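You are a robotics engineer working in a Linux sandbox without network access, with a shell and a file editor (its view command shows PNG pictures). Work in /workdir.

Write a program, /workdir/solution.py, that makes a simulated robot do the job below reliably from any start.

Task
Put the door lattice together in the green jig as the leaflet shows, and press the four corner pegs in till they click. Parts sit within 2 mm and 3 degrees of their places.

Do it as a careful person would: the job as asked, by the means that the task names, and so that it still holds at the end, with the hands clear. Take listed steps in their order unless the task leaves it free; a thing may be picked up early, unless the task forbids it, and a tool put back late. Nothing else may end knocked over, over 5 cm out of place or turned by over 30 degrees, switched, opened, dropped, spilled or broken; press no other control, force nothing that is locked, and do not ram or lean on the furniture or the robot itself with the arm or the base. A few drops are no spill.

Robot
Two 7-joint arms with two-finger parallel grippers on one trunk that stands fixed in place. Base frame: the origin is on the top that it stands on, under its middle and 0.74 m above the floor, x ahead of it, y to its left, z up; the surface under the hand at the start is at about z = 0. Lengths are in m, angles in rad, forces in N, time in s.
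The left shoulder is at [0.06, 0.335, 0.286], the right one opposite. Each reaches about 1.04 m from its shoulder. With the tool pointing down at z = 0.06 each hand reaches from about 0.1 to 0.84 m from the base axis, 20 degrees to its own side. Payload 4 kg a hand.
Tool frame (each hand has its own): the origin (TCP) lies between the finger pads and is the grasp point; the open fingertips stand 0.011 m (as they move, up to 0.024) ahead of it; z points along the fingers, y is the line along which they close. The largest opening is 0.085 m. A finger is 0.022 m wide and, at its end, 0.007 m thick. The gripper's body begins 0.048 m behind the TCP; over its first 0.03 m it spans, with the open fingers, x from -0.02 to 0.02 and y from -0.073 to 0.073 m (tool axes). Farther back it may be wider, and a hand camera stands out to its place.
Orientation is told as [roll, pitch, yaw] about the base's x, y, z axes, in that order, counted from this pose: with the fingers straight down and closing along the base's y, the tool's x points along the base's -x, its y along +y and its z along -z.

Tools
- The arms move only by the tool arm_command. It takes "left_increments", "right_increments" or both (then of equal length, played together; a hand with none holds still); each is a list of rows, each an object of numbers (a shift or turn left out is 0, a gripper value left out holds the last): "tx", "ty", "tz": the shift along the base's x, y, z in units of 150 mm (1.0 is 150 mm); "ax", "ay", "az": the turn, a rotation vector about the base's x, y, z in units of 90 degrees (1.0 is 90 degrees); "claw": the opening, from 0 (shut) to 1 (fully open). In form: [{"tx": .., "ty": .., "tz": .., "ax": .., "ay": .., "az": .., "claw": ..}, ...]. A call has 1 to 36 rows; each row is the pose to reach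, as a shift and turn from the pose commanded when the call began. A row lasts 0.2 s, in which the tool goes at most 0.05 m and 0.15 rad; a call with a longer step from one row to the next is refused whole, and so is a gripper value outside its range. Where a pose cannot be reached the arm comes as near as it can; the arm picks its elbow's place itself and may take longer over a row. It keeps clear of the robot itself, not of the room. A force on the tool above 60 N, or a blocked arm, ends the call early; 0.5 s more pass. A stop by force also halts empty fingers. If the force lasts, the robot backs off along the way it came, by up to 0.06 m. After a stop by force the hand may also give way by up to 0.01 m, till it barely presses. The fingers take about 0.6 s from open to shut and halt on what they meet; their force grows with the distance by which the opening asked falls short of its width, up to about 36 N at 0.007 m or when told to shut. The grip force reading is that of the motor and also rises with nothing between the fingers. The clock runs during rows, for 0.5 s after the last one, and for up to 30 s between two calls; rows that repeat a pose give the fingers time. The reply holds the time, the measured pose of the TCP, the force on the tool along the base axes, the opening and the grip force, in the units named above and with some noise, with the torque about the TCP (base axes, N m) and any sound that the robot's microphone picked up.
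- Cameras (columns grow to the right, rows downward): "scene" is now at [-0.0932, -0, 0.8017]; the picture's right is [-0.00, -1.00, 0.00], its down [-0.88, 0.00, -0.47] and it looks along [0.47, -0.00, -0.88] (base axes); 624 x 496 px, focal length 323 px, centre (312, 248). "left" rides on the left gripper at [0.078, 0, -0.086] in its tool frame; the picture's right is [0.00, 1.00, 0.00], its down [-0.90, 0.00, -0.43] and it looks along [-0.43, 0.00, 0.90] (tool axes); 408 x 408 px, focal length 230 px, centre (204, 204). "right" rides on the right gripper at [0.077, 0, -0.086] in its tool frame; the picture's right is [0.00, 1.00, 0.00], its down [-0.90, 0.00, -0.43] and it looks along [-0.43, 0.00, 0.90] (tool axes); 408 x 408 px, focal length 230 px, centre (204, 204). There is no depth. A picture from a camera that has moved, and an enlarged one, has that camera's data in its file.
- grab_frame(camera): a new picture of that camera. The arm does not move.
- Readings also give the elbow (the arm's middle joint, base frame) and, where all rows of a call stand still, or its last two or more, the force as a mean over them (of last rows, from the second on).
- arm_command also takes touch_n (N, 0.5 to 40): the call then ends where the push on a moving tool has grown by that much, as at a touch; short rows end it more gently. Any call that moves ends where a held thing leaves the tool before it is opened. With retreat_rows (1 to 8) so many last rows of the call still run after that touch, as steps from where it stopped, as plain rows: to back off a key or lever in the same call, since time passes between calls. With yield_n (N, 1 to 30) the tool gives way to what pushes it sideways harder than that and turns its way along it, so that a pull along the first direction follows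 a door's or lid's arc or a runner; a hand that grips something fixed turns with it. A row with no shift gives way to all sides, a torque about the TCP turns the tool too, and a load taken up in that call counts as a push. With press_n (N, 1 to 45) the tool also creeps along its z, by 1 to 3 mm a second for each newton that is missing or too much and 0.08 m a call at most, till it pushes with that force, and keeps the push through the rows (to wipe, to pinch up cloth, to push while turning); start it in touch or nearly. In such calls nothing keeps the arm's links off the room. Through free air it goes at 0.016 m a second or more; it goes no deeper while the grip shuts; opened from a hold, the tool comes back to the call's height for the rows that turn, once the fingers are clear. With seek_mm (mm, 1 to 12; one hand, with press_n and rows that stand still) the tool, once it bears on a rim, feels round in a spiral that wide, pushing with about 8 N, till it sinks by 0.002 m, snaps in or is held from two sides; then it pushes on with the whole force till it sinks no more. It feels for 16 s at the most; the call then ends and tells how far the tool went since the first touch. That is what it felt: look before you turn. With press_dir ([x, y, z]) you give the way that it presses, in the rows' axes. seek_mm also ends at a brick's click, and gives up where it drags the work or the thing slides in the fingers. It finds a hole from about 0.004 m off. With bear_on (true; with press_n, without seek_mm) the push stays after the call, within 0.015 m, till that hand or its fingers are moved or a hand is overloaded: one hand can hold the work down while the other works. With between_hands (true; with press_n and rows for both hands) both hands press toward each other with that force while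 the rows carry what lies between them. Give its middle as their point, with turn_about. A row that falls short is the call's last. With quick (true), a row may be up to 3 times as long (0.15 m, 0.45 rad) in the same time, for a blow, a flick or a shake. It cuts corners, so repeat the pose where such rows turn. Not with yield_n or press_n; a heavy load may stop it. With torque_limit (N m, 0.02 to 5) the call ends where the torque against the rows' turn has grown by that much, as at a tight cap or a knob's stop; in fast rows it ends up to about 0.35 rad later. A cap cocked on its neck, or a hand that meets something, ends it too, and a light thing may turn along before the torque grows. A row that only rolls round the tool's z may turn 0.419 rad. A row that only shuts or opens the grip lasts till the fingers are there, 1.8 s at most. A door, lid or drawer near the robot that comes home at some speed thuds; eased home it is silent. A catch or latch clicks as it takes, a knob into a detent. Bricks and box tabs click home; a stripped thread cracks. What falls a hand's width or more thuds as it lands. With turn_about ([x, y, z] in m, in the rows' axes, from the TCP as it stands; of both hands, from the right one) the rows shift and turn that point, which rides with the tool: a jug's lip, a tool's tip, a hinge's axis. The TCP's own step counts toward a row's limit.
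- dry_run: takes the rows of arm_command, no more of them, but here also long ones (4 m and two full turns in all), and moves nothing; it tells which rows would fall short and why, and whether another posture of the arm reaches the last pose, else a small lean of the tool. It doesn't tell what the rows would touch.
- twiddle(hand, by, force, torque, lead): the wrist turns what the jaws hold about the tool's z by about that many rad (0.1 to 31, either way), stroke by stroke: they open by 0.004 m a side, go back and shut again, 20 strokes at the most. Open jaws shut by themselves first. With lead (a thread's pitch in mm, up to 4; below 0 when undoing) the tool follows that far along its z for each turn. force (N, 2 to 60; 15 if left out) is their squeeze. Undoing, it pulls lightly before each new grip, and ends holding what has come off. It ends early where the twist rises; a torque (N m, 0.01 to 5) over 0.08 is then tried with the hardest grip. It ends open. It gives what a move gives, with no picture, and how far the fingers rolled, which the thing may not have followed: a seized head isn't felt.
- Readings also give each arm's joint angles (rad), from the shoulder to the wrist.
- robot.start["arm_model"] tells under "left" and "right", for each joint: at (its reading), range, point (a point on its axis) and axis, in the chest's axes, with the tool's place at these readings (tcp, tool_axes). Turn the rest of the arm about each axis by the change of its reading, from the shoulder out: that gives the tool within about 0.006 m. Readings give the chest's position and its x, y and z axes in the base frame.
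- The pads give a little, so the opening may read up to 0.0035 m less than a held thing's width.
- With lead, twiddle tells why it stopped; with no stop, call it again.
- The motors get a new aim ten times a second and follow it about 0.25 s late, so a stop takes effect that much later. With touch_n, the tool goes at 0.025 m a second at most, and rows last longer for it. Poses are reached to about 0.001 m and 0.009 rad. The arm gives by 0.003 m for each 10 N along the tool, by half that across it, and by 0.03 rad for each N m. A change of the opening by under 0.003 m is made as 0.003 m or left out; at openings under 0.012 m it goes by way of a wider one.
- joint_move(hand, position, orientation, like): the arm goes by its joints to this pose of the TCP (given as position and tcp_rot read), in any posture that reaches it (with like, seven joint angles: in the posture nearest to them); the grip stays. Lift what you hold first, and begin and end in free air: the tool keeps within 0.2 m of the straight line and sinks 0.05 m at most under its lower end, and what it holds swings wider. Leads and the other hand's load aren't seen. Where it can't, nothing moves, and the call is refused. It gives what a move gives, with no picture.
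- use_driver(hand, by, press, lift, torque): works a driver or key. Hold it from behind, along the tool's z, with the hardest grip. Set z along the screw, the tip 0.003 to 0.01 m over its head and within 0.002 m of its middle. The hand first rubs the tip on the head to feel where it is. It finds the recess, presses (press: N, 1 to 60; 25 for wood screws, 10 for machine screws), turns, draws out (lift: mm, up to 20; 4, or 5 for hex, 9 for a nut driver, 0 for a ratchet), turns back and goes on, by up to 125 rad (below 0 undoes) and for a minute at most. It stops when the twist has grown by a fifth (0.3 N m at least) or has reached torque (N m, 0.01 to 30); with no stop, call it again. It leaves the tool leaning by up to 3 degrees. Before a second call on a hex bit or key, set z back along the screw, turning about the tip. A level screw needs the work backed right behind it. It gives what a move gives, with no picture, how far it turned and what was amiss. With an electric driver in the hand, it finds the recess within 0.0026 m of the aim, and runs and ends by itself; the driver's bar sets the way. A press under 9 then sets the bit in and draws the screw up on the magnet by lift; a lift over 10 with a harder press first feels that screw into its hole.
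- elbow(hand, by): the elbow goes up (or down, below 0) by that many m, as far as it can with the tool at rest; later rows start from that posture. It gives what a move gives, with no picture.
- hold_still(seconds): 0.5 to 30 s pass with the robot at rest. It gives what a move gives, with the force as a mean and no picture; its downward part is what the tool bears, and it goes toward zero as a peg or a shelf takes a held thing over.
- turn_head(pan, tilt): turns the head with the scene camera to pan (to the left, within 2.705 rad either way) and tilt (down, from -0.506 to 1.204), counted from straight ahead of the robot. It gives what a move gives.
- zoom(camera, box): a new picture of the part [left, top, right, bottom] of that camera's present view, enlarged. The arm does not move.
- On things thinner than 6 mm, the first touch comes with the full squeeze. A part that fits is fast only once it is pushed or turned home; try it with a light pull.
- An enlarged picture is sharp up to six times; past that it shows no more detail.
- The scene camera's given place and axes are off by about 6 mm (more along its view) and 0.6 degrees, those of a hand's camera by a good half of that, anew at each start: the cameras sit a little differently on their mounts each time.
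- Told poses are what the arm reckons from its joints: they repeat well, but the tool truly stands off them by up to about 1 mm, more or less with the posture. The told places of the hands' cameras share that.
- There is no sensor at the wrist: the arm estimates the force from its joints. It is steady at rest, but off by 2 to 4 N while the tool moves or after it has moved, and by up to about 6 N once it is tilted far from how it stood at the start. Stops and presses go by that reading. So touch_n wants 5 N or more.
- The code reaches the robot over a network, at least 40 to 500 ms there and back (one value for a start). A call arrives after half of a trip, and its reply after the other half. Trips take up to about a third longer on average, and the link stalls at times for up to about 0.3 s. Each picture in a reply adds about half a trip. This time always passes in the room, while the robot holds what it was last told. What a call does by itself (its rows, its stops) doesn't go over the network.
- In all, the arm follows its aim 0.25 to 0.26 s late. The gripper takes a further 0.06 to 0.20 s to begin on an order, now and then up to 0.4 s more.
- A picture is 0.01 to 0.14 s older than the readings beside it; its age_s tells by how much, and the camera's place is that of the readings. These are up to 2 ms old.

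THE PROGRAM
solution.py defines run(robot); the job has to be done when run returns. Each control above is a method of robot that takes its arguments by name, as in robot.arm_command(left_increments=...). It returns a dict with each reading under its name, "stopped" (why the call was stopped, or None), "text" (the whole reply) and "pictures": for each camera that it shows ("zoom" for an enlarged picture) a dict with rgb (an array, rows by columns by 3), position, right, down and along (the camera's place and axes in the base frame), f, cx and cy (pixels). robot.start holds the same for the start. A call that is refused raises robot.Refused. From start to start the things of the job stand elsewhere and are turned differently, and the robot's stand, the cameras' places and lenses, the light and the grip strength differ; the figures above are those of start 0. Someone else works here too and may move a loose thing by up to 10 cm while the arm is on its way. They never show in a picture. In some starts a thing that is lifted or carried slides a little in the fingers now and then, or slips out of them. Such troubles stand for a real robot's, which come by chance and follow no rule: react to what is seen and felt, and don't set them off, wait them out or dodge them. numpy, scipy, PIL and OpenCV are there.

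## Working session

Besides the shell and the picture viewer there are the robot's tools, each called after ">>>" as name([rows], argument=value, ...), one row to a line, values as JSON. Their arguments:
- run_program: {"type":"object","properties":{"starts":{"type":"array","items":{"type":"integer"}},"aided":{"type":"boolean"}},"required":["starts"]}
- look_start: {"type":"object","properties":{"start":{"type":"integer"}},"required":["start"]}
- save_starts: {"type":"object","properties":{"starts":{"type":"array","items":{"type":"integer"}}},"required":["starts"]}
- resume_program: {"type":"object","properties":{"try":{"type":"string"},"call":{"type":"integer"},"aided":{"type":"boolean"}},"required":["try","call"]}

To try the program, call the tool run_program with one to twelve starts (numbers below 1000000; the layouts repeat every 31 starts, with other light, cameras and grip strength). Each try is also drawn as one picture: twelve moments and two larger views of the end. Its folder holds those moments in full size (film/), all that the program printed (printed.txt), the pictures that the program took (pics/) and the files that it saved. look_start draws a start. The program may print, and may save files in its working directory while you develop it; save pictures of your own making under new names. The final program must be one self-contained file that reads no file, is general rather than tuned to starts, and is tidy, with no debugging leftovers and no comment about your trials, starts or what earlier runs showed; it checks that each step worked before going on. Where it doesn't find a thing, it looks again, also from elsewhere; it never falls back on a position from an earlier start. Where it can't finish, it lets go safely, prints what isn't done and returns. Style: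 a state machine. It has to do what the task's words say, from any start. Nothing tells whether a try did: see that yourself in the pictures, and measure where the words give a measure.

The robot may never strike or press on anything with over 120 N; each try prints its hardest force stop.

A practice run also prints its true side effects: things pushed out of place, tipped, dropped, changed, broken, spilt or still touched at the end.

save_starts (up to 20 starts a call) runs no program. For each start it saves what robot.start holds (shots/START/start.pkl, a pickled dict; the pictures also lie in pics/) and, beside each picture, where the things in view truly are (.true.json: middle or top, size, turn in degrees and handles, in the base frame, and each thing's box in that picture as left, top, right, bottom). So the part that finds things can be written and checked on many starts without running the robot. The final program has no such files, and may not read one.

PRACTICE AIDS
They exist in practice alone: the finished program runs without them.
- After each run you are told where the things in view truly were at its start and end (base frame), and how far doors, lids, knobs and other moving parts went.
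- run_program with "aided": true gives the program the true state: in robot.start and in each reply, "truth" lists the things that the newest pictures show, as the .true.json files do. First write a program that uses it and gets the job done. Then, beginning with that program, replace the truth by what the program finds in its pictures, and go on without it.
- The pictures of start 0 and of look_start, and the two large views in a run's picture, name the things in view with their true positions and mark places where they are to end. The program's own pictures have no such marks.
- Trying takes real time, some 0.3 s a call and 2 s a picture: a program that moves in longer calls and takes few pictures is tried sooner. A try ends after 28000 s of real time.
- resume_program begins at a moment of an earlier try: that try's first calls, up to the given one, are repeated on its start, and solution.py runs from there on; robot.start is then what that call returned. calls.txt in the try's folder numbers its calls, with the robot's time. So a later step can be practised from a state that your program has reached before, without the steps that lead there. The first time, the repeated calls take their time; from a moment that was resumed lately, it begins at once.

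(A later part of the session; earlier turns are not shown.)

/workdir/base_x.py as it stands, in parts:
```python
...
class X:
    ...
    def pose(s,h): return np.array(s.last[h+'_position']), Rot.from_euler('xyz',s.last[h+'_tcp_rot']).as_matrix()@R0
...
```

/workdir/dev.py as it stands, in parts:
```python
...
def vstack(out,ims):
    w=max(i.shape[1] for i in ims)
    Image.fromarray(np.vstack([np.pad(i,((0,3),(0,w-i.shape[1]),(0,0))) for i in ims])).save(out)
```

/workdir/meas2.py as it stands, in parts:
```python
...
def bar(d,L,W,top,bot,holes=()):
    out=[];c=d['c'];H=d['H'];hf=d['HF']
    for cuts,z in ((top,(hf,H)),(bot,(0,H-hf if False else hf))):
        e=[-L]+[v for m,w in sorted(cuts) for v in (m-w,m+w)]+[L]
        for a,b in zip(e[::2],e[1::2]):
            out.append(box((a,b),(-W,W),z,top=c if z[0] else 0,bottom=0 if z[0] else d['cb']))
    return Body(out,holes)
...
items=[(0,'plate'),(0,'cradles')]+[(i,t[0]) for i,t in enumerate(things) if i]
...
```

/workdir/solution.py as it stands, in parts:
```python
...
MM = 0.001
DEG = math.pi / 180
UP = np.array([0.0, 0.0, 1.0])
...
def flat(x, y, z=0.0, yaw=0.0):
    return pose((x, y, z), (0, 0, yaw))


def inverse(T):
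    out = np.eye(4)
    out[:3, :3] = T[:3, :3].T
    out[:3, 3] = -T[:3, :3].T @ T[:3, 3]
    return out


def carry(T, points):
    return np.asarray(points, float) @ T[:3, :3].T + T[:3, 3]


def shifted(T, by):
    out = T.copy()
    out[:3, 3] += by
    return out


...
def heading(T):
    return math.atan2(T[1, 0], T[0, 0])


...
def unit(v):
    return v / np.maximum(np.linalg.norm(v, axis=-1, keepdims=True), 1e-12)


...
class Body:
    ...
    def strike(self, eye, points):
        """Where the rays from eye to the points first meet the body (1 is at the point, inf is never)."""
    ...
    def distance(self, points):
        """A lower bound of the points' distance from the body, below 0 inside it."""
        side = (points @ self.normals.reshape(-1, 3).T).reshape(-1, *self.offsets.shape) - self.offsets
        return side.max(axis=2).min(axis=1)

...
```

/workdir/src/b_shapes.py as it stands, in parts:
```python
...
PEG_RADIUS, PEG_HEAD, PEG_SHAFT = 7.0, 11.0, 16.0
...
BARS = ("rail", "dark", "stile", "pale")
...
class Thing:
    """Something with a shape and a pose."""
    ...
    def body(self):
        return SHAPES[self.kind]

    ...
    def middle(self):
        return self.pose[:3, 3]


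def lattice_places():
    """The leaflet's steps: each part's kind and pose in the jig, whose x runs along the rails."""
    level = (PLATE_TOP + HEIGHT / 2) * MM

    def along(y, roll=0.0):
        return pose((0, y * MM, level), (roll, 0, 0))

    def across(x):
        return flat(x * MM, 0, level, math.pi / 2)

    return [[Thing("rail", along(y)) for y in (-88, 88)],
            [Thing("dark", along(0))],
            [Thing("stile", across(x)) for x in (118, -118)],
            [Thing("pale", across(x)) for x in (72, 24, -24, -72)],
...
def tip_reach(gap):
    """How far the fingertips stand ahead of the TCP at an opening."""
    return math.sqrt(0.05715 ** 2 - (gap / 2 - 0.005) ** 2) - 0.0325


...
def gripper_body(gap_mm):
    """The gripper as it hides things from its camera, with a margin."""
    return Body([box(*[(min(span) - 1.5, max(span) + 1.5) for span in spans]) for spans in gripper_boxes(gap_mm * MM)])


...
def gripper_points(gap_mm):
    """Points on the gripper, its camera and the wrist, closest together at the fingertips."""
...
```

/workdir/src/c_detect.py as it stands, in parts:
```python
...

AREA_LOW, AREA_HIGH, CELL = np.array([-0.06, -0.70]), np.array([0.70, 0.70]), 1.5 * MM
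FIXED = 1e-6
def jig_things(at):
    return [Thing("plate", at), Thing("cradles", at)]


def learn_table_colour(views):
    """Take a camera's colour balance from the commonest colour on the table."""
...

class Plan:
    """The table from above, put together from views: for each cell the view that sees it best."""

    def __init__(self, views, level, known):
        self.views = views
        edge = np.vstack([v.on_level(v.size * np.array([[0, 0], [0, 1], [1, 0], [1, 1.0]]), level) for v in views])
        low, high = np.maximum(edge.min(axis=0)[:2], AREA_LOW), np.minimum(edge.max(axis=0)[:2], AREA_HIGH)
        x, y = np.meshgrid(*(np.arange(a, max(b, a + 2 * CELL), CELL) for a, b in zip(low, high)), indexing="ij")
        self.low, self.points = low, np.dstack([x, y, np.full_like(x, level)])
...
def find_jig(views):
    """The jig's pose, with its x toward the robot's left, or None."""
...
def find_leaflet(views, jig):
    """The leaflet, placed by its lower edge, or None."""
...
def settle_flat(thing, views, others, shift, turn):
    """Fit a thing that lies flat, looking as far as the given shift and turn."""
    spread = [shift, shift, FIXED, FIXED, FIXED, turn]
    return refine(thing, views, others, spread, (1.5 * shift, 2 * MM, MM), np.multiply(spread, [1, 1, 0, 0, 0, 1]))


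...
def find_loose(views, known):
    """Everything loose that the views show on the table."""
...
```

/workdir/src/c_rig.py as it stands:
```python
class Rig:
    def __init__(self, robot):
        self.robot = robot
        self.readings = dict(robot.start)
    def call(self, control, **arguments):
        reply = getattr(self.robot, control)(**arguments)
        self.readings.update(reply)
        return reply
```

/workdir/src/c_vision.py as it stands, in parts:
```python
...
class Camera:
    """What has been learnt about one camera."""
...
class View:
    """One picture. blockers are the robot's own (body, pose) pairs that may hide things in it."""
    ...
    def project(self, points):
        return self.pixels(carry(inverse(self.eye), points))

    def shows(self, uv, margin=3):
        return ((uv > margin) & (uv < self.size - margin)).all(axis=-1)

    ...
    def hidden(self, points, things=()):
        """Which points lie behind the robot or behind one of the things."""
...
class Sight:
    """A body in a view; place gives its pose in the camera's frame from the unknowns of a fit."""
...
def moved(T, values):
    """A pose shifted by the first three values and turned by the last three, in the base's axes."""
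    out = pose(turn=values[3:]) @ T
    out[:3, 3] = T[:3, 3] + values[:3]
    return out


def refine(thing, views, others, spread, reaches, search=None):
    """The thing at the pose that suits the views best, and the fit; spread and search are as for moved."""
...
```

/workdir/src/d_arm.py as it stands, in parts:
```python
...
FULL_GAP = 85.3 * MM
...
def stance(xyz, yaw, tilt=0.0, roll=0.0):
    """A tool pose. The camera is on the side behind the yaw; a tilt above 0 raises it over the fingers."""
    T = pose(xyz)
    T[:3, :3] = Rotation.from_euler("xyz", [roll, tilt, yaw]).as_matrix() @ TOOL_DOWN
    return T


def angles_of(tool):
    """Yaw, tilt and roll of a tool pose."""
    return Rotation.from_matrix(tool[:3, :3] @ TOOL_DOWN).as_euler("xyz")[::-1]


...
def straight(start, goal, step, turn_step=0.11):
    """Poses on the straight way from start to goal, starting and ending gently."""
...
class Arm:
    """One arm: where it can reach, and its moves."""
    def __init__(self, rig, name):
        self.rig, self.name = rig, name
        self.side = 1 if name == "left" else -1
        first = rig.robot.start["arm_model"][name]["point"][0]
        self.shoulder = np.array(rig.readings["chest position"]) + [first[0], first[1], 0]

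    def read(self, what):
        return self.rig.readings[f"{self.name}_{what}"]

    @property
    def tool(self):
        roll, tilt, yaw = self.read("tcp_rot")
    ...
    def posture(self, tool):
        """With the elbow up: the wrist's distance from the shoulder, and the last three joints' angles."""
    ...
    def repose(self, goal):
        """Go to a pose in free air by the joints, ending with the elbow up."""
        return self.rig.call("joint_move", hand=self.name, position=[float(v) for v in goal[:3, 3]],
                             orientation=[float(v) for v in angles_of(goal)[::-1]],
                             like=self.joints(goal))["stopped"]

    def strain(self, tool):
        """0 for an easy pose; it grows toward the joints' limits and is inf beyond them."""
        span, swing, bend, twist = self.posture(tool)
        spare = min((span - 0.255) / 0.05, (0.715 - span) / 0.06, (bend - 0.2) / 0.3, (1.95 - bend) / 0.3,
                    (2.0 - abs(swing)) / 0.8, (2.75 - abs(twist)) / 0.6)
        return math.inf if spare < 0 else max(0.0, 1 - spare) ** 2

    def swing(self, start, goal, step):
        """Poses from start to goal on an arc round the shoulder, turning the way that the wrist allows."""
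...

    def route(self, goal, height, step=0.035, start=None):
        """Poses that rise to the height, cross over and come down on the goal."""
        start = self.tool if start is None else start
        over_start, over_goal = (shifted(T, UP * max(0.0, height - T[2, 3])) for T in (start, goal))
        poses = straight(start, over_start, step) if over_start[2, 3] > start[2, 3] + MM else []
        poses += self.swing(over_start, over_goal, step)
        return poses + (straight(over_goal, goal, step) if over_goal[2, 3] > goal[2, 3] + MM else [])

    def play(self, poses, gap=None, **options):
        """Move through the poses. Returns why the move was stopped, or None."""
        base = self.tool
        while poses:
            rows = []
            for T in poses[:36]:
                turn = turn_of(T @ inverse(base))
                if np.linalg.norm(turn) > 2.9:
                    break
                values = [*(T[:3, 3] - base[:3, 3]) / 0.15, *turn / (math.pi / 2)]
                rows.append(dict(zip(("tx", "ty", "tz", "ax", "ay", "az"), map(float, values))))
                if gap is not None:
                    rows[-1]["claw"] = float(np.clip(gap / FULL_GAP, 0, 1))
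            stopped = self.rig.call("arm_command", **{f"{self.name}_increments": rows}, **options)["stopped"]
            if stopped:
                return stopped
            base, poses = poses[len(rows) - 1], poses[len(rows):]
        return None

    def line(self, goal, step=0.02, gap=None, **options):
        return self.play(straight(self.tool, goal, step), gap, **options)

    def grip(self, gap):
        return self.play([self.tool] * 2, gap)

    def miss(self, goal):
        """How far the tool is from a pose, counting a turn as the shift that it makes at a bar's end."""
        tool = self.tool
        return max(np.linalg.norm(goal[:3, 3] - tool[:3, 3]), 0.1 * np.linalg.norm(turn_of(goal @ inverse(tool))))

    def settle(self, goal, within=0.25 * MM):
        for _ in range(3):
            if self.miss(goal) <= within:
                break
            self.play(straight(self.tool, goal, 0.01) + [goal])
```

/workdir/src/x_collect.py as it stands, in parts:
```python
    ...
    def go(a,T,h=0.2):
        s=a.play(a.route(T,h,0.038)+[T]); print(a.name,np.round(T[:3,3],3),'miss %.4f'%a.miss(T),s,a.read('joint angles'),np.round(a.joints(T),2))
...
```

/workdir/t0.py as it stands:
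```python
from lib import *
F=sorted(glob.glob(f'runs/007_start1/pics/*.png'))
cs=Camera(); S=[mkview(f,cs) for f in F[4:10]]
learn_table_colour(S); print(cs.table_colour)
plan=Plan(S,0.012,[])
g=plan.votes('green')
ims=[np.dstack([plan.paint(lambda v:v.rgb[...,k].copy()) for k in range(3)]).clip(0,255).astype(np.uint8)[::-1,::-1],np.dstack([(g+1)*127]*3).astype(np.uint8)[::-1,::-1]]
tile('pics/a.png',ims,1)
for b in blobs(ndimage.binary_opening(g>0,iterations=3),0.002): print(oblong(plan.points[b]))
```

```bash
cd /workdir && mkdir -p old && mv src/c_rig.py src/x_collect.py meas*.py meas.pkl base_x.py ov.py t0.py old/ && mv src/c_detect.py src/d_detect.py && mv src/d_arm.py src/e_arm.py && python3 - <<'E'
import re
p='src/d_detect.py'; s=open(p).read()
s=s.replace('class Plan:','class Mosaic:').replace('Plan(','Mosaic(')
s=re.sub(r'\bplan\b','mosaic',s)
s=s.replace('AREA_LOW, AREA_HIGH, CELL = np.array([-0.06, -0.70]), np.array([0.70, 0.70]), 1.5 * MM','AREA_LOW, AREA_HIGH, CELL = np.array([-0.06, -0.70]), np.array([0.66, 0.70]), 1.5 * MM')
open(p,'w').write(s)
p='src/e_arm.py'; s=open(p).read()
s=s.replace('''        self.shoulder = np.array(rig.readings["chest position"]) + [first[0], first[1], 0]
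''','''        self.shoulder = np.array(rig.readings["chest position"]) + [first[0], first[1], 0]
        self.parking = stance(self.shoulder + [0.04, self.side * 0.325, -0.025], math.pi)
        self.camera = Camera()
        first = View(rig.robot.start["pictures"][name], self.camera)
        self.mount, self.field = inverse(self.tool) @ first.told, (first.centre[0] - 12) / first.f
        self.held = None
''')
a=s.index('    def route(self, goal'); b=s.index('    def play(self')
s=s[:a]+'''    def sees(self, tool, points, gap):
        """Which points the camera would see from a tool pose."""
        points = carry(inverse(tool), points)
        seen = carry(inverse(self.mount), points)
        inside = (np.abs(seen[:, :2]) < self.field * seen[:, 2:]).all(axis=1)
        return inside & (gripper_body(round(gap / MM)).strike(self.mount[:3, 3], points) > 1)

    def view(self, box=None):
        return self.rig.view(self.name, self.camera, box, [(gripper_body(round(self.gap / MM)), self.tool)])

    @property
    def load(self):
        """What the hand holds, as a list of things in the base frame."""
        return [self.held.seen_from(self.tool)] if self.held else []

'''+s[b:]
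s=s.replace('''        return self.play(straight(self.tool, goal, step), gap, **options)
''','''        return self.play(straight(self.tool, goal, step) + [goal], gap, **options)
''').replace('''            self.play(straight(self.tool, goal, 0.01) + [goal])
''','''            self.line(goal, 0.01)
''')
s+='''

class Rig:
    """The robot: its latest readings, its arms and its cameras."""

    def __init__(self, robot):
        self.robot, self.readings = robot, dict(robot.start)
        self.arms = [Arm(self, name) for name in ("left", "right")]
        self.posts = [Thing("trunk", np.eye(4))] + [Thing("post", flat(*arm.shoulder[:2])) for arm in self.arms]
        self.camera = Camera()

    def call(self, control, **arguments):
        reply = getattr(self.robot, control)(**arguments)
        self.readings.update(reply)
        return reply

    def view(self, name, camera, box=None, blockers=()):
        if box is None:
            picture = self.robot.grab_frame(camera=name)["pictures"][name]
        else:
            picture = self.robot.zoom(camera=name, box=[float(v) for v in box])["pictures"]["zoom"]
        return View(picture, camera, [(post.body, post.pose) for post in self.posts] + list(blockers))

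    def scene_views(self):
        """Enlarged pictures from the head that cover the table."""
        whole, views = self.view("scene", self.camera), []
        for xs in ((0.0, 0.34), (0.28, 0.66)):
            for ys in ((0.22, 0.68), (-0.24, 0.24), (-0.68, -0.22)):
                uv = np.clip(whole.project([(x, y, 0) for x in xs for y in ys]), 0, whole.size)
                if np.ptp(uv, axis=0).min() > 20:
                    views.append(self.view("scene", self.camera, [*uv.min(axis=0), *uv.max(axis=0)]))
        return views
'''
open(p,'w').write(s)
p='src/b_shapes.py'; s=open(p).read()
s=s.replace('''        return self.pose[:3, 3]

''','''        return self.pose[:3, 3]

    @property
    def corners(self):
        return carry(self.pose, self.body.corners)

    def spine(self, beyond=0.0, count=15):
        """Points along the thing's long axis, from end to end and a little beyond."""
        axis = np.eye(3)[np.argmax(self.body.high - self.body.low)]
        return carry(self.pose, np.outer(np.linspace(self.body.low @ axis - beyond, self.body.high @ axis + beyond, count), axis))

    def seen_from(self, frame):
        """The thing whose pose is given in a frame, in the axes in which that frame is given."""
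        return Thing(self.kind, frame @ self.pose, self.quality)

''',1)
open(p,'w').write(s)
E
cat > src/f_bench.py <<'E'


# ---------------------------------------------------------------- what is known of the table

def clearance(points, things, most=0.02):
    """The least distance from the points to the things, up to most."""
    least = most
    for thing in things:
        local = carry(inverse(thing.pose), points)
        near = np.maximum(thing.body.low - local, local - thing.body.high).max(axis=1) < least
        if near.any():
            least = min(least, thing.body.distance(local[near]).min())
    return least


def share_seen(points, views, others=()):
    return np.any([view.shows(view.project(points)) & ~view.hidden(points, others) for view in views], axis=0).mean()


class Bench:
    """The jig, the places in it that are filled, what lies loose, and what stands in the way."""

    def __init__(self, jig, walls):
        self.jig, self.walls = jig, walls
        self.steps, self.filled, self.loose = lattice_places(), [], []

    @property
    def built(self):
        return jig_things(self.jig) + [place.seen_from(self.jig) for place in self.filled]

    @property
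    def everything(self):
        return self.walls + self.built + self.loose

    def open_places(self):
        """The empty places of the first step that is not complete."""
        for step in self.steps:
            places = [place for place in step if place not in self.filled]
            if places:
                return places
        return []

    def update(self, views):
        """Bring the loose things up to date where the views show the table. Returns those seen whole."""
        fixed = self.walls + self.built
        unseen, doubtful = [], []
        for thing in self.loose:
            share = share_seen(thing.spine(6 * MM), views, fixed)
            if share > 0.3:
                others = fixed + [other for other in self.loose if other is not thing]
                if settle_flat(thing, views, others, 4 * MM, 2 * DEG)[0].quality < 0.5:
                    continue
            (doubtful if share == 1 else unseen).append(thing)
        found = find_loose(views, fixed + unseen)
        missed = [thing for thing in doubtful if clearance(thing.spine(-4 * MM), found) > 2 * MM]
        self.loose = unseen + missed + found
        return [thing for thing in found if share_seen(thing.spine(6 * MM), views, fixed) == 1]

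    def locate_jig(self, view, others=(), doubt=1.0):
        """Fit the jig to a view from a hand, so that its pose suits that hand's camera there."""
        into, built = inverse(view.eye), self.built
        sights = [Sight(view, thing.body, lambda values: into @ moved(self.jig, values),
                        [other for other in built if other is not thing] + list(others) + self.loose) for thing in built[:2]]
        spread = doubt * np.array([2 * MM, 2 * MM, 0.7 * MM, 0.002, 0.002, 0.01])
        result = fit(sights, spread, (5 * MM * doubt, 2 * MM, MM))
        log('   jig', result.values * 1000, result.doubt * 1000, '%.2f' % result.support, result.count)  #DEV
        if result.support > 0.5:
            seen = moved(self.jig, result.values)
            self.jig = flat(*seen[:3, 3], heading(seen))
        show(view, self.built + list(others), 'jig')  #DEV
        return result.support > 0.5
E
cat > src/g_plan.py <<'E'


# ---------------------------------------------------------------- planning

FINGER_HALF = 11 * MM
RELEASE = 5 * MM
PEG_START = 8 * MM


class Trouble(Exception):
    """A step cannot be done as things stand."""


@dataclass
class Grasp:
    """A tool pose on a thing, the thing's width between the fingers, and how awkward the grasp is."""
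    tool: np.ndarray
    width: float
    cost: float


@dataclass
class Errand:
    """An arm takes a thing with a grasp and brings it to goal; place is the goal in the jig, or None on the table."""
    arm: Arm
    thing: Thing
    grasp: Grasp
    opening: float
    goal: np.ndarray
    cost: float
    place: Thing = None


def pinch(point, yaw, tilt, width, room, aside=0.0):
    """The tool pose that holds a point between the pads, aside of their middle, and reaches room below it."""
    depth = (room - FINGER_HALF * abs(math.sin(tilt)) - aside * math.sin(tilt)) / math.cos(tilt)
    return stance(point, yaw, tilt) @ pose((-aside, 0, depth - tip_reach(width)))


def bar_grasps(bar):
    across = np.argmin(np.abs(bar.pose[2, 1:3])) + 1
    width, top = 2 * bar.body.high[across], bar.corners[:, 2].max() - bar.middle[2]
    for end in (1, -1):
        axis = end * bar.pose[:3, 0]
        for offset in np.arange(-96, 97, 6) * MM:
            if abs(offset) < bar.body.high[0] - 0.03:
                for tilt in (0, 15, -15, 30, -25):
                    point = bar.middle - offset * axis + UP * (top - 6 * MM)
                    tool = pinch(point, math.atan2(axis[1], axis[0]), tilt * DEG, width, min(7 * MM, 2 * top - 8 * MM))
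                    yield Grasp(tool, width, (offset / 0.07) ** 2 + abs(tilt) / 30)


def peg_grasps(peg):
    head, axis = carry(peg.pose, (0, 0, PEG_HEAD / 2 * MM)), peg.pose[:3, 2]
    width, room = 2 * PEG_RADIUS * MM, head[2] - peg.corners[:, 2].min() - 0.8 * MM
    if abs(axis[2]) > 0.7:
        for yaw in np.arange(0, 360, 15) * DEG:
            yield Grasp(pinch(head, yaw, -20 * DEG, width, room, 4 * MM), width, 0.0)
        return
    yaw = math.atan2(-axis[1], -axis[0])
    for tilt, cost in ((-20, 0.0), (-15, 0.2), (-25, 0.3), (0, 0.0), (15, 0.3)):
        yield Grasp(pinch(head, yaw, tilt * DEG, width, room), width, cost)
        yield Grasp(pinch(head, yaw + math.pi, tilt * DEG, width, room), width, cost)
    length = (PEG_HEAD + PEG_SHAFT) * MM
    for side in (1, -1):
        yield Grasp(pinch(peg.spine().mean(axis=0), yaw + side * math.pi / 2, 0, length, room), length, 1.5)


def hand_room(tool, gap, things):
    """The least distance from the hand to the things and, but for the fingers, to the table."""
    points = gripper_points(round(gap / MM))
    placed = carry(tool, points)
    return min(clearance(placed, things), placed[points[:, 2] < -0.04, 2].min())


def best_errand(arms, thing, goals, here, there, watched):
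    """The easiest way to bring a thing to one of the goals, or None.

    here and there are the things in the way at the two ends. If watched, the camera has to see a held bar's end.
    """
    best = None
    for grasp in sorted((peg_grasps if thing.kind == "peg" else bar_grasps)(thing), key=lambda grasp: grasp.cost):
        held = inverse(grasp.tool) @ thing.pose
        for arm in arms:
            cost = grasp.cost + arm.strain(grasp.tool)
            if cost >= (best.cost if best else math.inf):
                continue
            if watched and thing.kind in BARS and not arm.sees(grasp.tool, thing.spine(4 * MM, 2), grasp.width).any():
                continue
            for play, need, extra in ((6, 2.5, 0), (4, 1.5, 0.3), (2.5, 1, 0.8), (2, -0.5, 3), (0, 0, math.inf)):
                opening = grasp.width + 2 * play * MM
                if not play or hand_room(grasp.tool, opening, here) > need * MM:
                    break
            tools = [(goal @ inverse(held), goal) for goal in goals]
            twist = arm.posture(grasp.tool)[3]
            options = [(arm.strain(tool) + 0.05 * abs(arm.posture(tool)[3] - twist), tool, goal)
                       for tool, goal in tools if tool[2, 2] < -0.2]
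            for more, tool, goal in sorted(options, key=lambda option: option[0]):
                if cost + extra + more >= (best.cost if best else math.inf):
                    break
                if hand_room(tool, grasp.width + RELEASE, there) > (0.5 if thing.kind == "peg" else 2) * MM:
                    best = Errand(arm, thing, grasp, opening, goal, cost + extra + more)
                    break
    return best


def errand_into(bench, arms, thing, place):
    """The easiest way to put a loose thing straight into a place of the jig, or None."""
    if thing.kind == "peg":
        start = shifted(bench.jig @ place.pose, UP * (PEG_SHAFT * MM - PEG_START))
        goals = [start @ flat(0, 0, 0, yaw) for yaw in np.arange(0, 360, 10) * DEG]
    else:
        goals = [bench.jig @ place.pose @ flat(0, 0, 0, yaw) for yaw in (0, math.pi)]
        if goals[0][2, 2] * thing.pose[2, 2] < 0.7:
            return None
    others = [other for other in bench.everything if other is not thing]
    errand = best_errand(arms, thing, goals, others, others, True)
    if errand:
        errand.place = place
    return errand


def route(arm, goal, bench):
    """Poses that take the hand and what it holds up, over the work and down to the goal, clear of the walls."""
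    shape = gripper_points(round(arm.gap / MM))
    shape = np.vstack([shape[::3]] + ([arm.held.corners, arm.held.spine()] if arm.held else []))
    floor = max(thing.corners[:, 2].max() for thing in bench.built + bench.loose) + 0.02
    start = arm.tool
    for extra in (0, 0.04, 0.12):
        def raised(T):
            return shifted(T, UP * max(0.0, floor + extra - carry(T, shape)[:, 2].min()))

        def at(spot, T):
            return shifted(T, [*(spot[:2] - T[:2, 3]), 0])

        hubs = [bench.jig[:3, 3] + [0, arm.side * y, 0] for y in (0.0, -0.1, 0.15)]
        for vias in [[], [at(goal[:3, 3], start)], [at(start[:3, 3], goal)]] + [[at(h, start), at(h, goal)] for h in hubs]:
            keys = [raised(T) for T in (start, *vias, goal)]
            poses = [T for a, b in zip(keys, keys[1:]) for T in arm.swing(a, b, 0.035)]
            points = np.vstack([carry(T, shape) for T in poses])
            need = min(0.015, *(clearance(carry(T, shape), bench.walls) - 3 * MM for T in (start, goal)))
            if (points[:, 2].min() > floor - 0.012 and clearance(points, bench.walls) > need
                    and all(arm.strain(T) < math.inf for T in poses)):
                up = straight(start, keys[0], 0.025) if keys[0][2, 3] > start[2, 3] + MM else []
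                down = straight(keys[-1], goal, 0.025) if keys[-1][2, 3] > goal[2, 3] + MM else []
                return up + poses + down + [goal]
    return None


def vantages(arm, points, yaw, walls, distance, lean=0.0):
    """Tool poses, best first, from which the camera sees the points; lean is its angle to the side of straight down."""
    middle, options = np.mean(points, axis=0), []
    for turn in (0, 30, -30, 60, -60, 90, -90, 135, -135, 180):
        for tilt in (10, 25, -10):
            for far in (1.0, 1.25):
                for side in {lean, -lean}:
                    tool = stance((0, 0, 0), yaw + turn * DEG, tilt * DEG)
                    ray = tool[:3, :3] @ unit(np.array([-0.3, math.tan(side), 1.0]))
                    tool[:3, 3] = middle - far * distance * ray - tool[:3, :3] @ arm.mount[:3, 3]
                    options.append((arm.strain(tool) + abs(turn) / 60 + abs(tilt - 10) / 60 + 2 * (far - 1), tool))
    for cost, tool in sorted(options, key=lambda option: option[0]):
        if cost < math.inf and hand_room(tool, FULL_GAP, walls) > 0.015 and arm.sees(tool, points, FULL_GAP).all():
            yield tool
E
cat > src/h_job.py <<'E'


# ---------------------------------------------------------------- the job

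class Job:
    """The state machine: each state is a method that returns the next state, or None at the end."""

    def __init__(self, robot):
        self.rig = Rig(robot)
        self.bench = self.errand = None
        self.confirmed = []

    def run(self):
        state = self.prepare
        while state:
            log('STATE', state.__name__, 't %.0f' % self.rig.readings['t'])  #DEV
            state = state()

    # -- moves

    def park(self, arm):
        if arm.miss(arm.parking) > 0.02:
            self.travel(arm, arm.parking, FULL_GAP)
            if abs(arm.read("joint angles")[2]) > 0.3:
                arm.repose(arm.parking)

    def travel(self, arm, goal, gap=None):
        """Take a hand to a pose in free air, with the other one parked."""
        if goal is not arm.parking:
            for other in self.rig.arms:
                if other is not arm:
                    self.park(other)
        poses = route(arm, goal, self.bench)
        if poses is None:
            raise Trouble("no way for the arm")
        stopped = arm.play(poses, gap)
        log('   travel', arm.name, goal[:3, 3] * 1000, angles_of(goal) / DEG, len(poses), 'miss %.1f' % (arm.miss(goal) * 1000), stopped)  #DEV
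        if stopped or arm.miss(goal) > 0.01:
            raise Trouble(f"the arm was held up: {stopped}")

    def look_at(self, arm, points, yaw, distance, lean=0.0):
        for tool in vantages(arm, points, yaw, self.bench.walls, distance, lean):
            if route(arm, tool, self.bench):
                self.travel(arm, tool, None if arm.held else FULL_GAP)
                return arm.view()
        raise Trouble("no pose to look from")

    # -- states

    def prepare(self):
        """Clear the head's view, and find the jig and the leaflet."""
        for arm in self.rig.arms:
            arm.repose(arm.parking)
        self.rig.call("turn_head", pan=0.0, tilt=1.086)
        self.views = self.rig.scene_views()
        learn_table_colour(self.views)
        jig = find_jig(self.views)
        self.bench = Bench(jig, self.rig.posts + [find_leaflet(self.views, jig)])
        return self.calibrate

    def calibrate(self):
        """Learn from the jig how each camera sits on its mount."""
        for arm in self.rig.arms:
            views = []
            for yaw, tilt, aside, height in ((200, 0, 0.1, 0.22), (110, 20, 0.12, 0.2), (20, 0, -0.06, 0.22), (60, 0, -0.08, 0.12)):
                spot = self.bench.jig[:3, 3] + [0, arm.side * aside, height]
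                self.travel(arm, stance(spot, arm.side * yaw * DEG, tilt * DEG), FULL_GAP)
                views.append(arm.view())
            learn_table_colour(views)
            self.bench.jig, result = calibrate(views, self.bench.jig)
            log('   calib', self.bench.jig[:3, 3] * 1000, '%.4f' % heading(self.bench.jig), result.values[:6] * 1000, result.doubt * 1000, result.support)  #DEV
        calibrate(self.views, self.bench.jig, hold_jig=True)
        self.bench.update(self.views)
        log('   loose', *map(desc, self.bench.loose))  #DEV
        return self.choose

    def survey(self):
        for arm in self.rig.arms:
            self.park(arm)
        self.bench.update(self.rig.scene_views())
        log('   loose', *map(desc, self.bench.loose))  #DEV
        return self.choose

    def choose(self):
        """Pick the next part, the hand and the grasp."""
        places = self.bench.open_places()
        if not places or places[0].kind == "peg":
            return self.finish
        place = places[0]
        errands = [errand_into(self.bench, self.rig.arms, thing, place) for thing in self.bench.loose if thing.kind == place.kind]
        errands = [errand for errand in errands if errand]
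        if not errands:
            raise Trouble("nothing to take")
        self.errand = min(errands, key=lambda errand: errand.cost - 1.0 * (errand.thing in self.confirmed))
        log('   errand', self.errand.arm.name, desc(self.errand.thing), 'cost %.2f open %.0f' % (self.errand.cost, self.errand.opening * 1000), angles_of(self.errand.grasp.tool) / DEG, (inverse(self.errand.grasp.tool) @ self.errand.thing.pose)[:3, 3] * 1000)  #DEV
        return self.take if self.errand.thing in self.confirmed else self.approach

    def approach(self):
        """Look at the chosen part and its neighbours from the side."""
        arm, thing = self.errand.arm, self.errand.thing
        view = self.look_at(arm, thing.spine(0.015), angles_of(self.errand.grasp.tool)[0], 0.27, 22 * DEG)
        self.confirmed = self.bench.update([view])
        log('   seen', *map(desc, self.confirmed))  #DEV
        show(view, self.bench.loose, 'approach')  #DEV
        return self.choose

    def take(self):
        """Look once more from just above the part, grip it and lift it."""
        errand, self.confirmed = self.errand, []
        arm, thing = errand.arm, errand.thing
        held = inverse(errand.grasp.tool) @ thing.pose
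        others = [other for other in self.bench.everything if other is not thing]
        self.travel(arm, shifted(errand.grasp.tool, UP * 0.03), errand.opening)
        view = arm.view()
        fresh, result = settle_flat(thing, [view], others, 4 * MM, 2 * DEG)
        log('   pre', result.values * 1000, result.doubt * 1000, '%.2f' % result.support, result.count)  #DEV
        show(view, [fresh], 'take')  #DEV
        if result.support < 0.6 or result.doubt[:2].max() > MM:
            return self.approach
        tool = fresh.pose @ inverse(held)
        arm.settle(shifted(tool, UP * 0.016), 0.5 * MM)
        stopped = arm.line(tool, touch_n=10)
        log('   down', stopped, arm.miss(tool) * 1000, arm.read('contact_force'))  #DEV
        if arm.miss(tool) > 2.5 * MM:
            arm.line(shifted(tool, UP * 0.04))
            return self.approach
        arm.grip(0)
        log('   grip', arm.gap * 1000, arm.read('grasp_force'), arm.read('contact_force'))  #DEV
        if abs(arm.gap - errand.grasp.width + 1.5 * MM) > 3 * MM:
            arm.grip(errand.opening)
            arm.line(shifted(tool, UP * 0.04))
            return self.approach
        self.bench.loose.remove(thing)
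        arm.held = Thing(thing.kind, inverse(arm.tool) @ fresh.pose)
        self.goal = inverse(self.bench.jig) @ errand.goal
        return self.align

    def measure_held(self, arm, view):
        into = inverse(view.eye) @ arm.tool
        sight = Sight(view, arm.held.body, lambda values: into @ moved(arm.held.pose, values))
        result = fit([sight], [3 * MM, 1.5 * MM, MM, 0.005, 0.015, 0.015], (5 * MM, 2 * MM, MM, 0.6 * MM))
        log('   held', result.values * 1000, result.doubt * 1000, '%.2f' % result.support, result.count)  #DEV
        arm.held = Thing(arm.held.kind, moved(arm.held.pose, result.values))

    def tool_goal(self, arm, lift=0.0):
        return shifted(self.bench.jig @ self.goal @ inverse(arm.held.pose), UP * lift)

    def align(self):
        """Bring the part over its place, steering by the hand's camera."""
        arm = self.errand.arm
        self.travel(arm, self.tool_goal(arm, 0.065))
        view = arm.view()
        self.measure_held(arm, view)
        self.bench.locate_jig(view, arm.load)
        arm.line(self.tool_goal(arm, 0.022))
        arm.settle(self.tool_goal(arm, 0.022))
        view = arm.view()
        self.measure_held(arm, view)
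        self.bench.locate_jig(view, arm.load, 0.25)
        arm.settle(self.tool_goal(arm, 0.02))
        return self.seat

    def seat(self):
        """Lower the part into its place and let go."""
        arm = self.errand.arm
        goal = self.tool_goal(arm)
        stopped = arm.line(self.tool_goal(arm, -2 * MM), 0.005, touch_n=12)
        log('   seat', stopped, (arm.tool[:3, 3] - goal[:3, 3]) * 1000, arm.read('contact_force'), arm.read('wrist_torque'))  #DEV
        arm.grip(self.errand.grasp.width + RELEASE)
        arm.held = None
        arm.line(shifted(arm.tool, UP * 0.04))
        self.bench.filled.append(self.errand.place)
        return self.check

    def check(self):
        """See from the side that the part lies flush in its place."""
        arm, place = self.errand.arm, self.errand.place
        view = self.look_at(arm, place.seen_from(self.bench.jig).spine(0.01), angles_of(arm.tool)[0], 0.25, 30 * DEG)
        self.bench.locate_jig(view)
        built = self.bench.built
        fresh, result = refine(built[-1], [view], built[:-1], [2 * MM, 2 * MM, FIXED, FIXED, FIXED, 0.02], (3 * MM, 1.5 * MM, MM))
        log('   check', result.values * 1000, result.doubt * 1000, '%.2f' % result.support, result.count)  #DEV
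        return self.choose

    def finish(self):
        for arm in self.rig.arms:
            self.park(arm)


def run(robot):
    robot = dev_wrap(robot)  #DEV
    Job(robot).run()
E
cat > src/z_dev.py <<'E'


import pickle, os
np.set_printoptions(precision=2, suppress=True, linewidth=200)
_LOG = None
def log(*a):
    global _LOG
    if _LOG is None: _LOG = open('log.txt', 'w')
    print(*a, file=_LOG, flush=True)
def show(view, things, name): pass
def desc(t):
    z = t.pose[2, 2]; st = 'U' if z > .7 else 'D' if z < -.7 else 'S'
    return f"{t.kind}{st}({t.middle[0]*1000:.0f},{t.middle[1]*1000:.0f},{t.middle[2]*1000:.0f} q{t.quality:.2f})"
class dev_wrap:
    def __init__(self, robot):
        self._r = robot; self.start = robot.start; self.Refused = robot.Refused; self._n = 0
        self._f = open('replies.pkl', 'wb'); self._put('start', {}, dict(robot.start))
    def _put(self, name, kw, rep):
        rep = dict(rep)
        if rep.get('pictures'): rep['pictures'] = {k: {a: b for a, b in p.items() if a != 'rgb'} for k, p in rep['pictures'].items()}
        pickle.dump((name, kw, rep), self._f); self._f.flush()
    def __getattr__(self, name):
        def call(**kw):
            self._n += 1
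            rep = getattr(self._r, name)(**kw); self._put(name, kw, rep)
            if name in ('grab_frame', 'zoom'): log('   pic', self._n, name)
            elif rep.get('stopped') or 'sound' in rep.get('text', '') or 'heard' in rep.get('text', ''): log('   call', self._n, name, '|', rep.get('stopped'), '|', [l for l in rep['text'].split('\n') if not l.startswith(('left_', 'right_', 'chest', 'head', 't:'))])
            return rep
        return call
E
cat > build.py <<'E'
import glob,sys
final=len(sys.argv)>1 and sys.argv[1]=='final'
s=''.join(open(f).read() for f in sorted(glob.glob('/workdir/src/*.py')) if not(final and 'z_dev' in f))
if final: s=''.join(l for l in s.splitlines(True) if '#DEV' not in l)
open('/workdir/solution.py','w').write(s); compile(s,'solution.py','exec'); print(len(s.splitlines()),'lines')
E
python3 build.py; python3 -c "
import pickle
s=pickle.load(open('shots/1/start.pkl','rb')); print(s.keys()); print(s['pictures'].keys(), s['pictures']['left'].keys())"
```

```text
1435 lines
dict_keys(['stopped', 'text', 't', 'left_position', 'left_tcp_rot', 'left_contact_force', 'left_wrist_torque', 'left_finger_gap', 'left_grasp_force', 'left_joint angles', 'left_elbow', 'right_position', 'right_tcp_rot', 'right_contact_force', 'right_wrist_torque', 'right_finger_gap', 'right_grasp_force', 'right_joint angles', 'right_elbow', 'chest position', 'chest axes', 'head pan, tilt', 'pictures', 'arm_model'])
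dict_keys(['scene', 'right', 'left']) dict_keys(['position', 'right', 'down', 'along', 'f', 'cx', 'cy', 'age_s', 'rgb'])
```

>>> run_program(starts=[1], aided=true)

```text
start 1: the program ran to its end; ended at 507 s after 301 calls; force stops 0; side effects: none; picture: runs/008_start1/film.png
truly, at the start (base frame, m): 
truly, at the end (base frame, m):
```

```bash
cd /workdir && ls runs/008_start1; grep -v "  pic " runs/008_start1/log.txt | cut -c1-260 | head -120
```

```text
calls.txt
film
film.png
log.txt
pics
printed.txt
replies.pkl
solution.py
STATE prepare t 0
STATE calibrate t 17
   travel left [347.    89.25 220.  ] [-160.    0.    0.] 25 miss 0.6 None
   travel left [347.   109.25 200.  ] [110.  20.  -0.] 19 miss 0.7 None
   travel left [347.   -70.75 220.  ] [20.  0.  0.] 19 miss 0.8 None
   travel left [347.   -90.75 120.  ] [60.  0.  0.] 8 miss 0.7 None
   calib [350.19  -0.12   0.29] 1.5710 [ 0.38 -5.77 -0.83 -6.12  7.38  0.58] [0.56 0.43 0.39 1.04 1.85 2.06 0.09 0.11 0.4  2.39] 0.8911138923654568
   travel left [ 99.9 654.9 260.9] [180.   0.   0.] 37 miss 1.2 None
   travel right [ 350.19 -100.12  220.29] [160.   0.   0.] 24 miss 0.6 None
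   travel right [ 350.19 -120.12  200.29] [-110.   20.    0.] 19 miss 0.8 None
   travel right [350.19  59.88 220.29] [-20.   0.   0.] 19 miss 0.6 None
   travel right [350.19  79.88 120.29] [-60.   0.   0.] 8 miss 1.1 None
   calib [350.05  -0.94   0.35] 1.5662 [ 2.1  -2.25  7.29 -2.46 -1.91  3.99] [0.53 0.4  0.38 0.97 1.79 2.   0.09 0.11 0.39 2.35] 0.902948402948403
   loose blockU(488,-282,11 q0.99) railU(336,282,9 q1.00) railU(361,204,9 q0.93) stileU(325,-250,9 q0.96) stileU(216,-193,9 q0.81) darkD(336,393,9 q0.98) darkD(344,350,9 q0.98) darkU(271,439,9 q0.98) paleU(327,-335,9 q1.00) paleU(324,-294,9 q0.98) paleU(363,-4
STATE choose t 64
   errand right railU(361,204,9 q0.93) cost 0.43 open 32 [4.09 0.   0.  ] [-42.     0.    20.44]
STATE approach t 64
   travel right [318.18  79.76 218.73] [  4.09 -10.     0.  ] 13 miss 1.0 None
   seen railU(361,205,9 q0.94)
STATE choose t 73
   errand right railU(361,205,9 q0.94) cost 0.43 open 32 [4. 0. 0.] [-42.     0.    20.44]
STATE take t 73
   travel right [319.14 201.58  59.44] [4. 0. 0.] 7 miss 0.9 None
   pre [-1.24  0.05  0.   -0.    0.    2.28] [0.11 0.13 0.   0.   0.   1.45] 1.00 144
   down None 0.812632737724167 [0.6, -2.1, 0.2]
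   grip 20.0 26.7 [0.6, -2.1, 0.5]
STATE align t 83
   travel right [438.49  40.34 107.15] [-90.5   0.   -0.4] 18 miss 0.6 None
   held [-0.07  0.75 -0.09  0.14  8.9   6.62] [0.09 0.18 0.78 4.79 7.37 1.74] 0.90 124
   jig [ 0.01  0.24 -0.07  0.02 -0.01  0.93] [0.25 0.12 0.37 1.88 1.98 2.06] 0.89 93
   held [-0.34  0.12 -0.19 -0.1  -0.63 -0.74] [0.08 0.19 0.78 4.74 7.38 1.81] 0.99 124
   jig [-0.06  0.12  0.04  0.05  0.02 -0.21] [0.19 0.14 0.14 0.49 0.5  1.46] 0.97 67
STATE seat t 96
   seat None [ 0.21 -0.54  0.  ] [-0.2, -3.9, 3.4] [0.67, 0.33, 0.02]
STATE check t 101
   travel right [293.41  50.36 195.  ] [-120.13   10.      0.  ] 8 miss 0.3 None
   jig [-0.29 -0.89 -0.06 -0.47  0.29 -0.7 ] [0.15 0.16 0.26 1.61 1.76 1.01] 0.86 211
   check [ 0.36 -0.46  0.   -0.    0.   -1.76] [0.14 0.29 0.   0.   0.   1.88] 0.98 93
STATE choose t 103
   errand right railU(336,282,9 q1.00) cost 0.44 open 32 [-7.66  0.    0.  ] [-42.     0.    20.44]
STATE approach t 103
   travel right [268.86 168.33 218.73] [ -7.66 -10.     0.  ] 23 miss 0.5 None
   seen railU(336,281,9 q0.98) darkD(344,349,9 q1.00)
STATE choose t 109
   errand right railU(336,281,9 q0.98) cost 0.44 open 32 [-7.73  0.    0.  ] [-42.     0.    20.44]
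STATE take t 109
   travel right [294.01 286.88  59.44] [-7.73  0.    0.  ] 8 miss 0.5 None
   pre [-1.14  0.23  0.    0.    0.    0.37] [0.11 0.13 0.   0.   0.   1.45] 1.00 145
   down None 0.7102709141627085 [0.5, -1.6, 1.1]
   grip 20.0 26.6 [0.5, -1.5, 1.3]
STATE align t 119
   travel right [262.58  41.19 106.56] [-90.35  -0.    -0.23] 18 miss 0.8 None
   held [-0.22  1.46 -0.1  -0.56  5.83  3.39] [0.09 0.18 0.78 4.78 7.37 1.72] 0.90 124
   jig [ 0.53 -0.39  0.07  0.16  0.06 -0.98] [0.27 0.11 0.36 1.88 1.98 2.07] 0.89 93
   held [ 0.37 -0.11 -0.08 -0.44 -0.97  1.44] [0.08 0.19 0.78 4.75 7.47 1.83] 1.00 124
   jig [-0.    0.14  0.02  0.03 -0.01  0.12] [0.19 0.13 0.13 0.48 0.5  1.39] 1.00 76
STATE seat t 132
   seat None [-0.31  0.04  0.24] [0.7, -1.5, 3.9] [0.14, 0.47, -0.01]
STATE check t 137
   travel right [407.75  49.98 195.02] [-60.07  10.     0.  ] 8 miss 0.8 None
   jig [-0.48  0.76 -0.09 -0.58 -0.12  1.1 ] [0.15 0.16 0.27 1.64 1.81 1.05] 0.86 196
   check [-0.56  0.07  0.   -0.    0.   -0.09] [0.14 0.36 0.   0.   0.   1.99] 0.91 91
STATE choose t 139
   errand left darkU(271,439,9 q0.98) cost 0.98 open 24 [-178.8  -15.     0. ] [-45.59   0.    35.66]
STATE approach t 139
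   travel right [  99.9 -655.1  260.9] [180.   0.   0.] 36 miss 1.0 None
   travel left [319.17 561.35 217.57] [-178.8  -10.     0. ] 9 miss 1.0 None
   seen darkU(269,439,9 q0.93)
STATE choose t 152
   errand left darkU(269,439,9 q0.93) cost 0.98 open 24 [-178.53  -15.      0.  ] [-45.59   0.    35.66]
STATE take t 152
   travel left [321.95 440.19  61.65] [-178.53  -15.      0.  ] 8 miss 1.2 None
   pre [ 0.57  0.38  0.   -0.   -0.   -2.33] [0.19 0.14 0.   0.   0.   1.32] 1.00 144
   down None 0.5066075422847489 [-0.9, 0.2, 0.3]
   grip 12.0 27.1 [-1.4, -0.9, -0.2]
STATE align t 160
   travel left [349.56 -54.71 108.96] [ 89.71 -15.01  -0.4 ] 24 miss 0.7 None
   held [ 0.21 -0.37  0.22 -0.53  1.65 -2.2 ] [0.23 0.21 0.81 4.54 7.53 2.05] 0.99 113
   jig [ 0.72  0.93  0.08  0.01 -0.84  3.87] [0.13 0.07 0.19 1.49 1.47 0.8 ] 0.94 161
   held [ 0.15 -0.1   0.04 -0.21  1.94  3.32] [0.23 0.23 0.82 4.58 7.76 2.24] 0.95 113
   jig [ 0.02 -0.08 -0.01 -0.06 -0.07 -0.37] [0.13 0.05 0.1  0.47 0.48 0.89] 0.99 134
STATE seat t 174
   seat None [-0.35 -0.45 -0.78] [0.8, 1.2, 2.4] [-0.3, 0.23, 0.1]
STATE check t 179
   travel left [204.93 -50.74 193.6 ] [119.9  10.    0. ] 10 miss 0.5 None
   jig [-0.33 -0.14  0.17 -0.04  0.08  0.75] [0.19 0.18 0.37 1.74 1.92 1.39] 0.98 121
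   check [-0.23 -0.18 -0.   -0.   -0.    0.38] [0.14 0.36 0.   0.   0.   1.88] 0.93 90
STATE choose t 182
   errand left stileU(216,-193,9 q0.81) cost 0.22 open 32 [170.47   0.     0.  ] [-30.     0.    20.44]
STATE approach t 182
   travel left [ 254.32 -100.89  161.33] [170.47 -10.     0.  ] 13 miss 1.2 None
   seen stileU(217,-193,9 q0.97)
STATE choose t 185
   errand left stileU(217,-193,9 q0.97) cost 0.22 open 32 [170.79   0.     0.  ] [-30.     0.    20.44]
STATE take t 185
   travel left [ 246.24 -197.84   59.44] [170.79   0.     0.  ] 7 miss 1.0 None
   pre [ 0.71  0.27  0.   -0.   -0.    0.58] [0.11 0.14 0.   0.   0.   2.01] 1.00 134
   down None 0.6319265202663443 [-0.2, 0.7, 0.6]
   grip 20.0 26.9 [-0.7, 0.4, 0.8]
STATE align t 195
   travel left [379.86 118.16 106.9 ] [-179.92   -0.06   -0.  ] 16 miss 0.7 None
   held [ 0.17 -0.45 -0.41  0.03  3.63  0.06] [0.07 0.31 0.71 4.97 7.6  3.78] 0.96 109
   jig [ 0.18  0.1   0.12  0.14  0.07 -0.76] [0.19 0.19 0.56 1.93 1.98 1.76] 0.97 79
   held [ 0.14  0.35 -0.12  0.14  1.73 -2.53] [0.08 0.27 0.72 4.96 7.18 3.28] 1.00 110
   jig [ 0.07 -0.04  0.01  0.01 -0.01  0.34] [0.16 0.14 0.17 0.5  0.5  1.32] 0.94 87
STATE seat t 208
   seat None [ 0.44  0.17 -0.24] [0.7, 0.7, 3.5] [-0.19, 0.06, 0.04]
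STATE check t 212
   travel left [380.65  -4.69 139.58] [-150.03   10.      0.  ] 8 miss 0.6 None
   jig [-0.18  0.04 -0.38  0.02  0.29  0.79] [0.12 0.22 0.23 1.72 1.6  0.96] 0.87 150
   check [-0.06  0.55  0.   -0.    0.   -3.11] [0.26 0.11 0.   0.   0.   1.93] 0.94 123
STATE choose t 215
   errand left stileU(325,-250,9 q0.96) cost 0.19 open 32 [-1.85  0.    0.  ] [-30.     0.    20.44]
STATE approach t 215
   travel left [ 306.2  -151.39  161.33] [ -1.85 -10.     0.  ] 38 miss 0.6 None
   seen stileU(327,-249,9 q0.97) paleU(325,-293,9 q0.94) pegS(400,-198,7 q0.85) pegS(519,-51,7 q0.73)
STATE choose t 224
   errand left stileU(327,-249,9 q0.97) cost 0.19 open 32 [-1.61  0.    0.  ] [-30.     0.    20.44]
STATE take t 224
   travel left [ 296.99 -248.31   59.44] [-1.61  0.    0.  ] 7 miss 0.6 None
```

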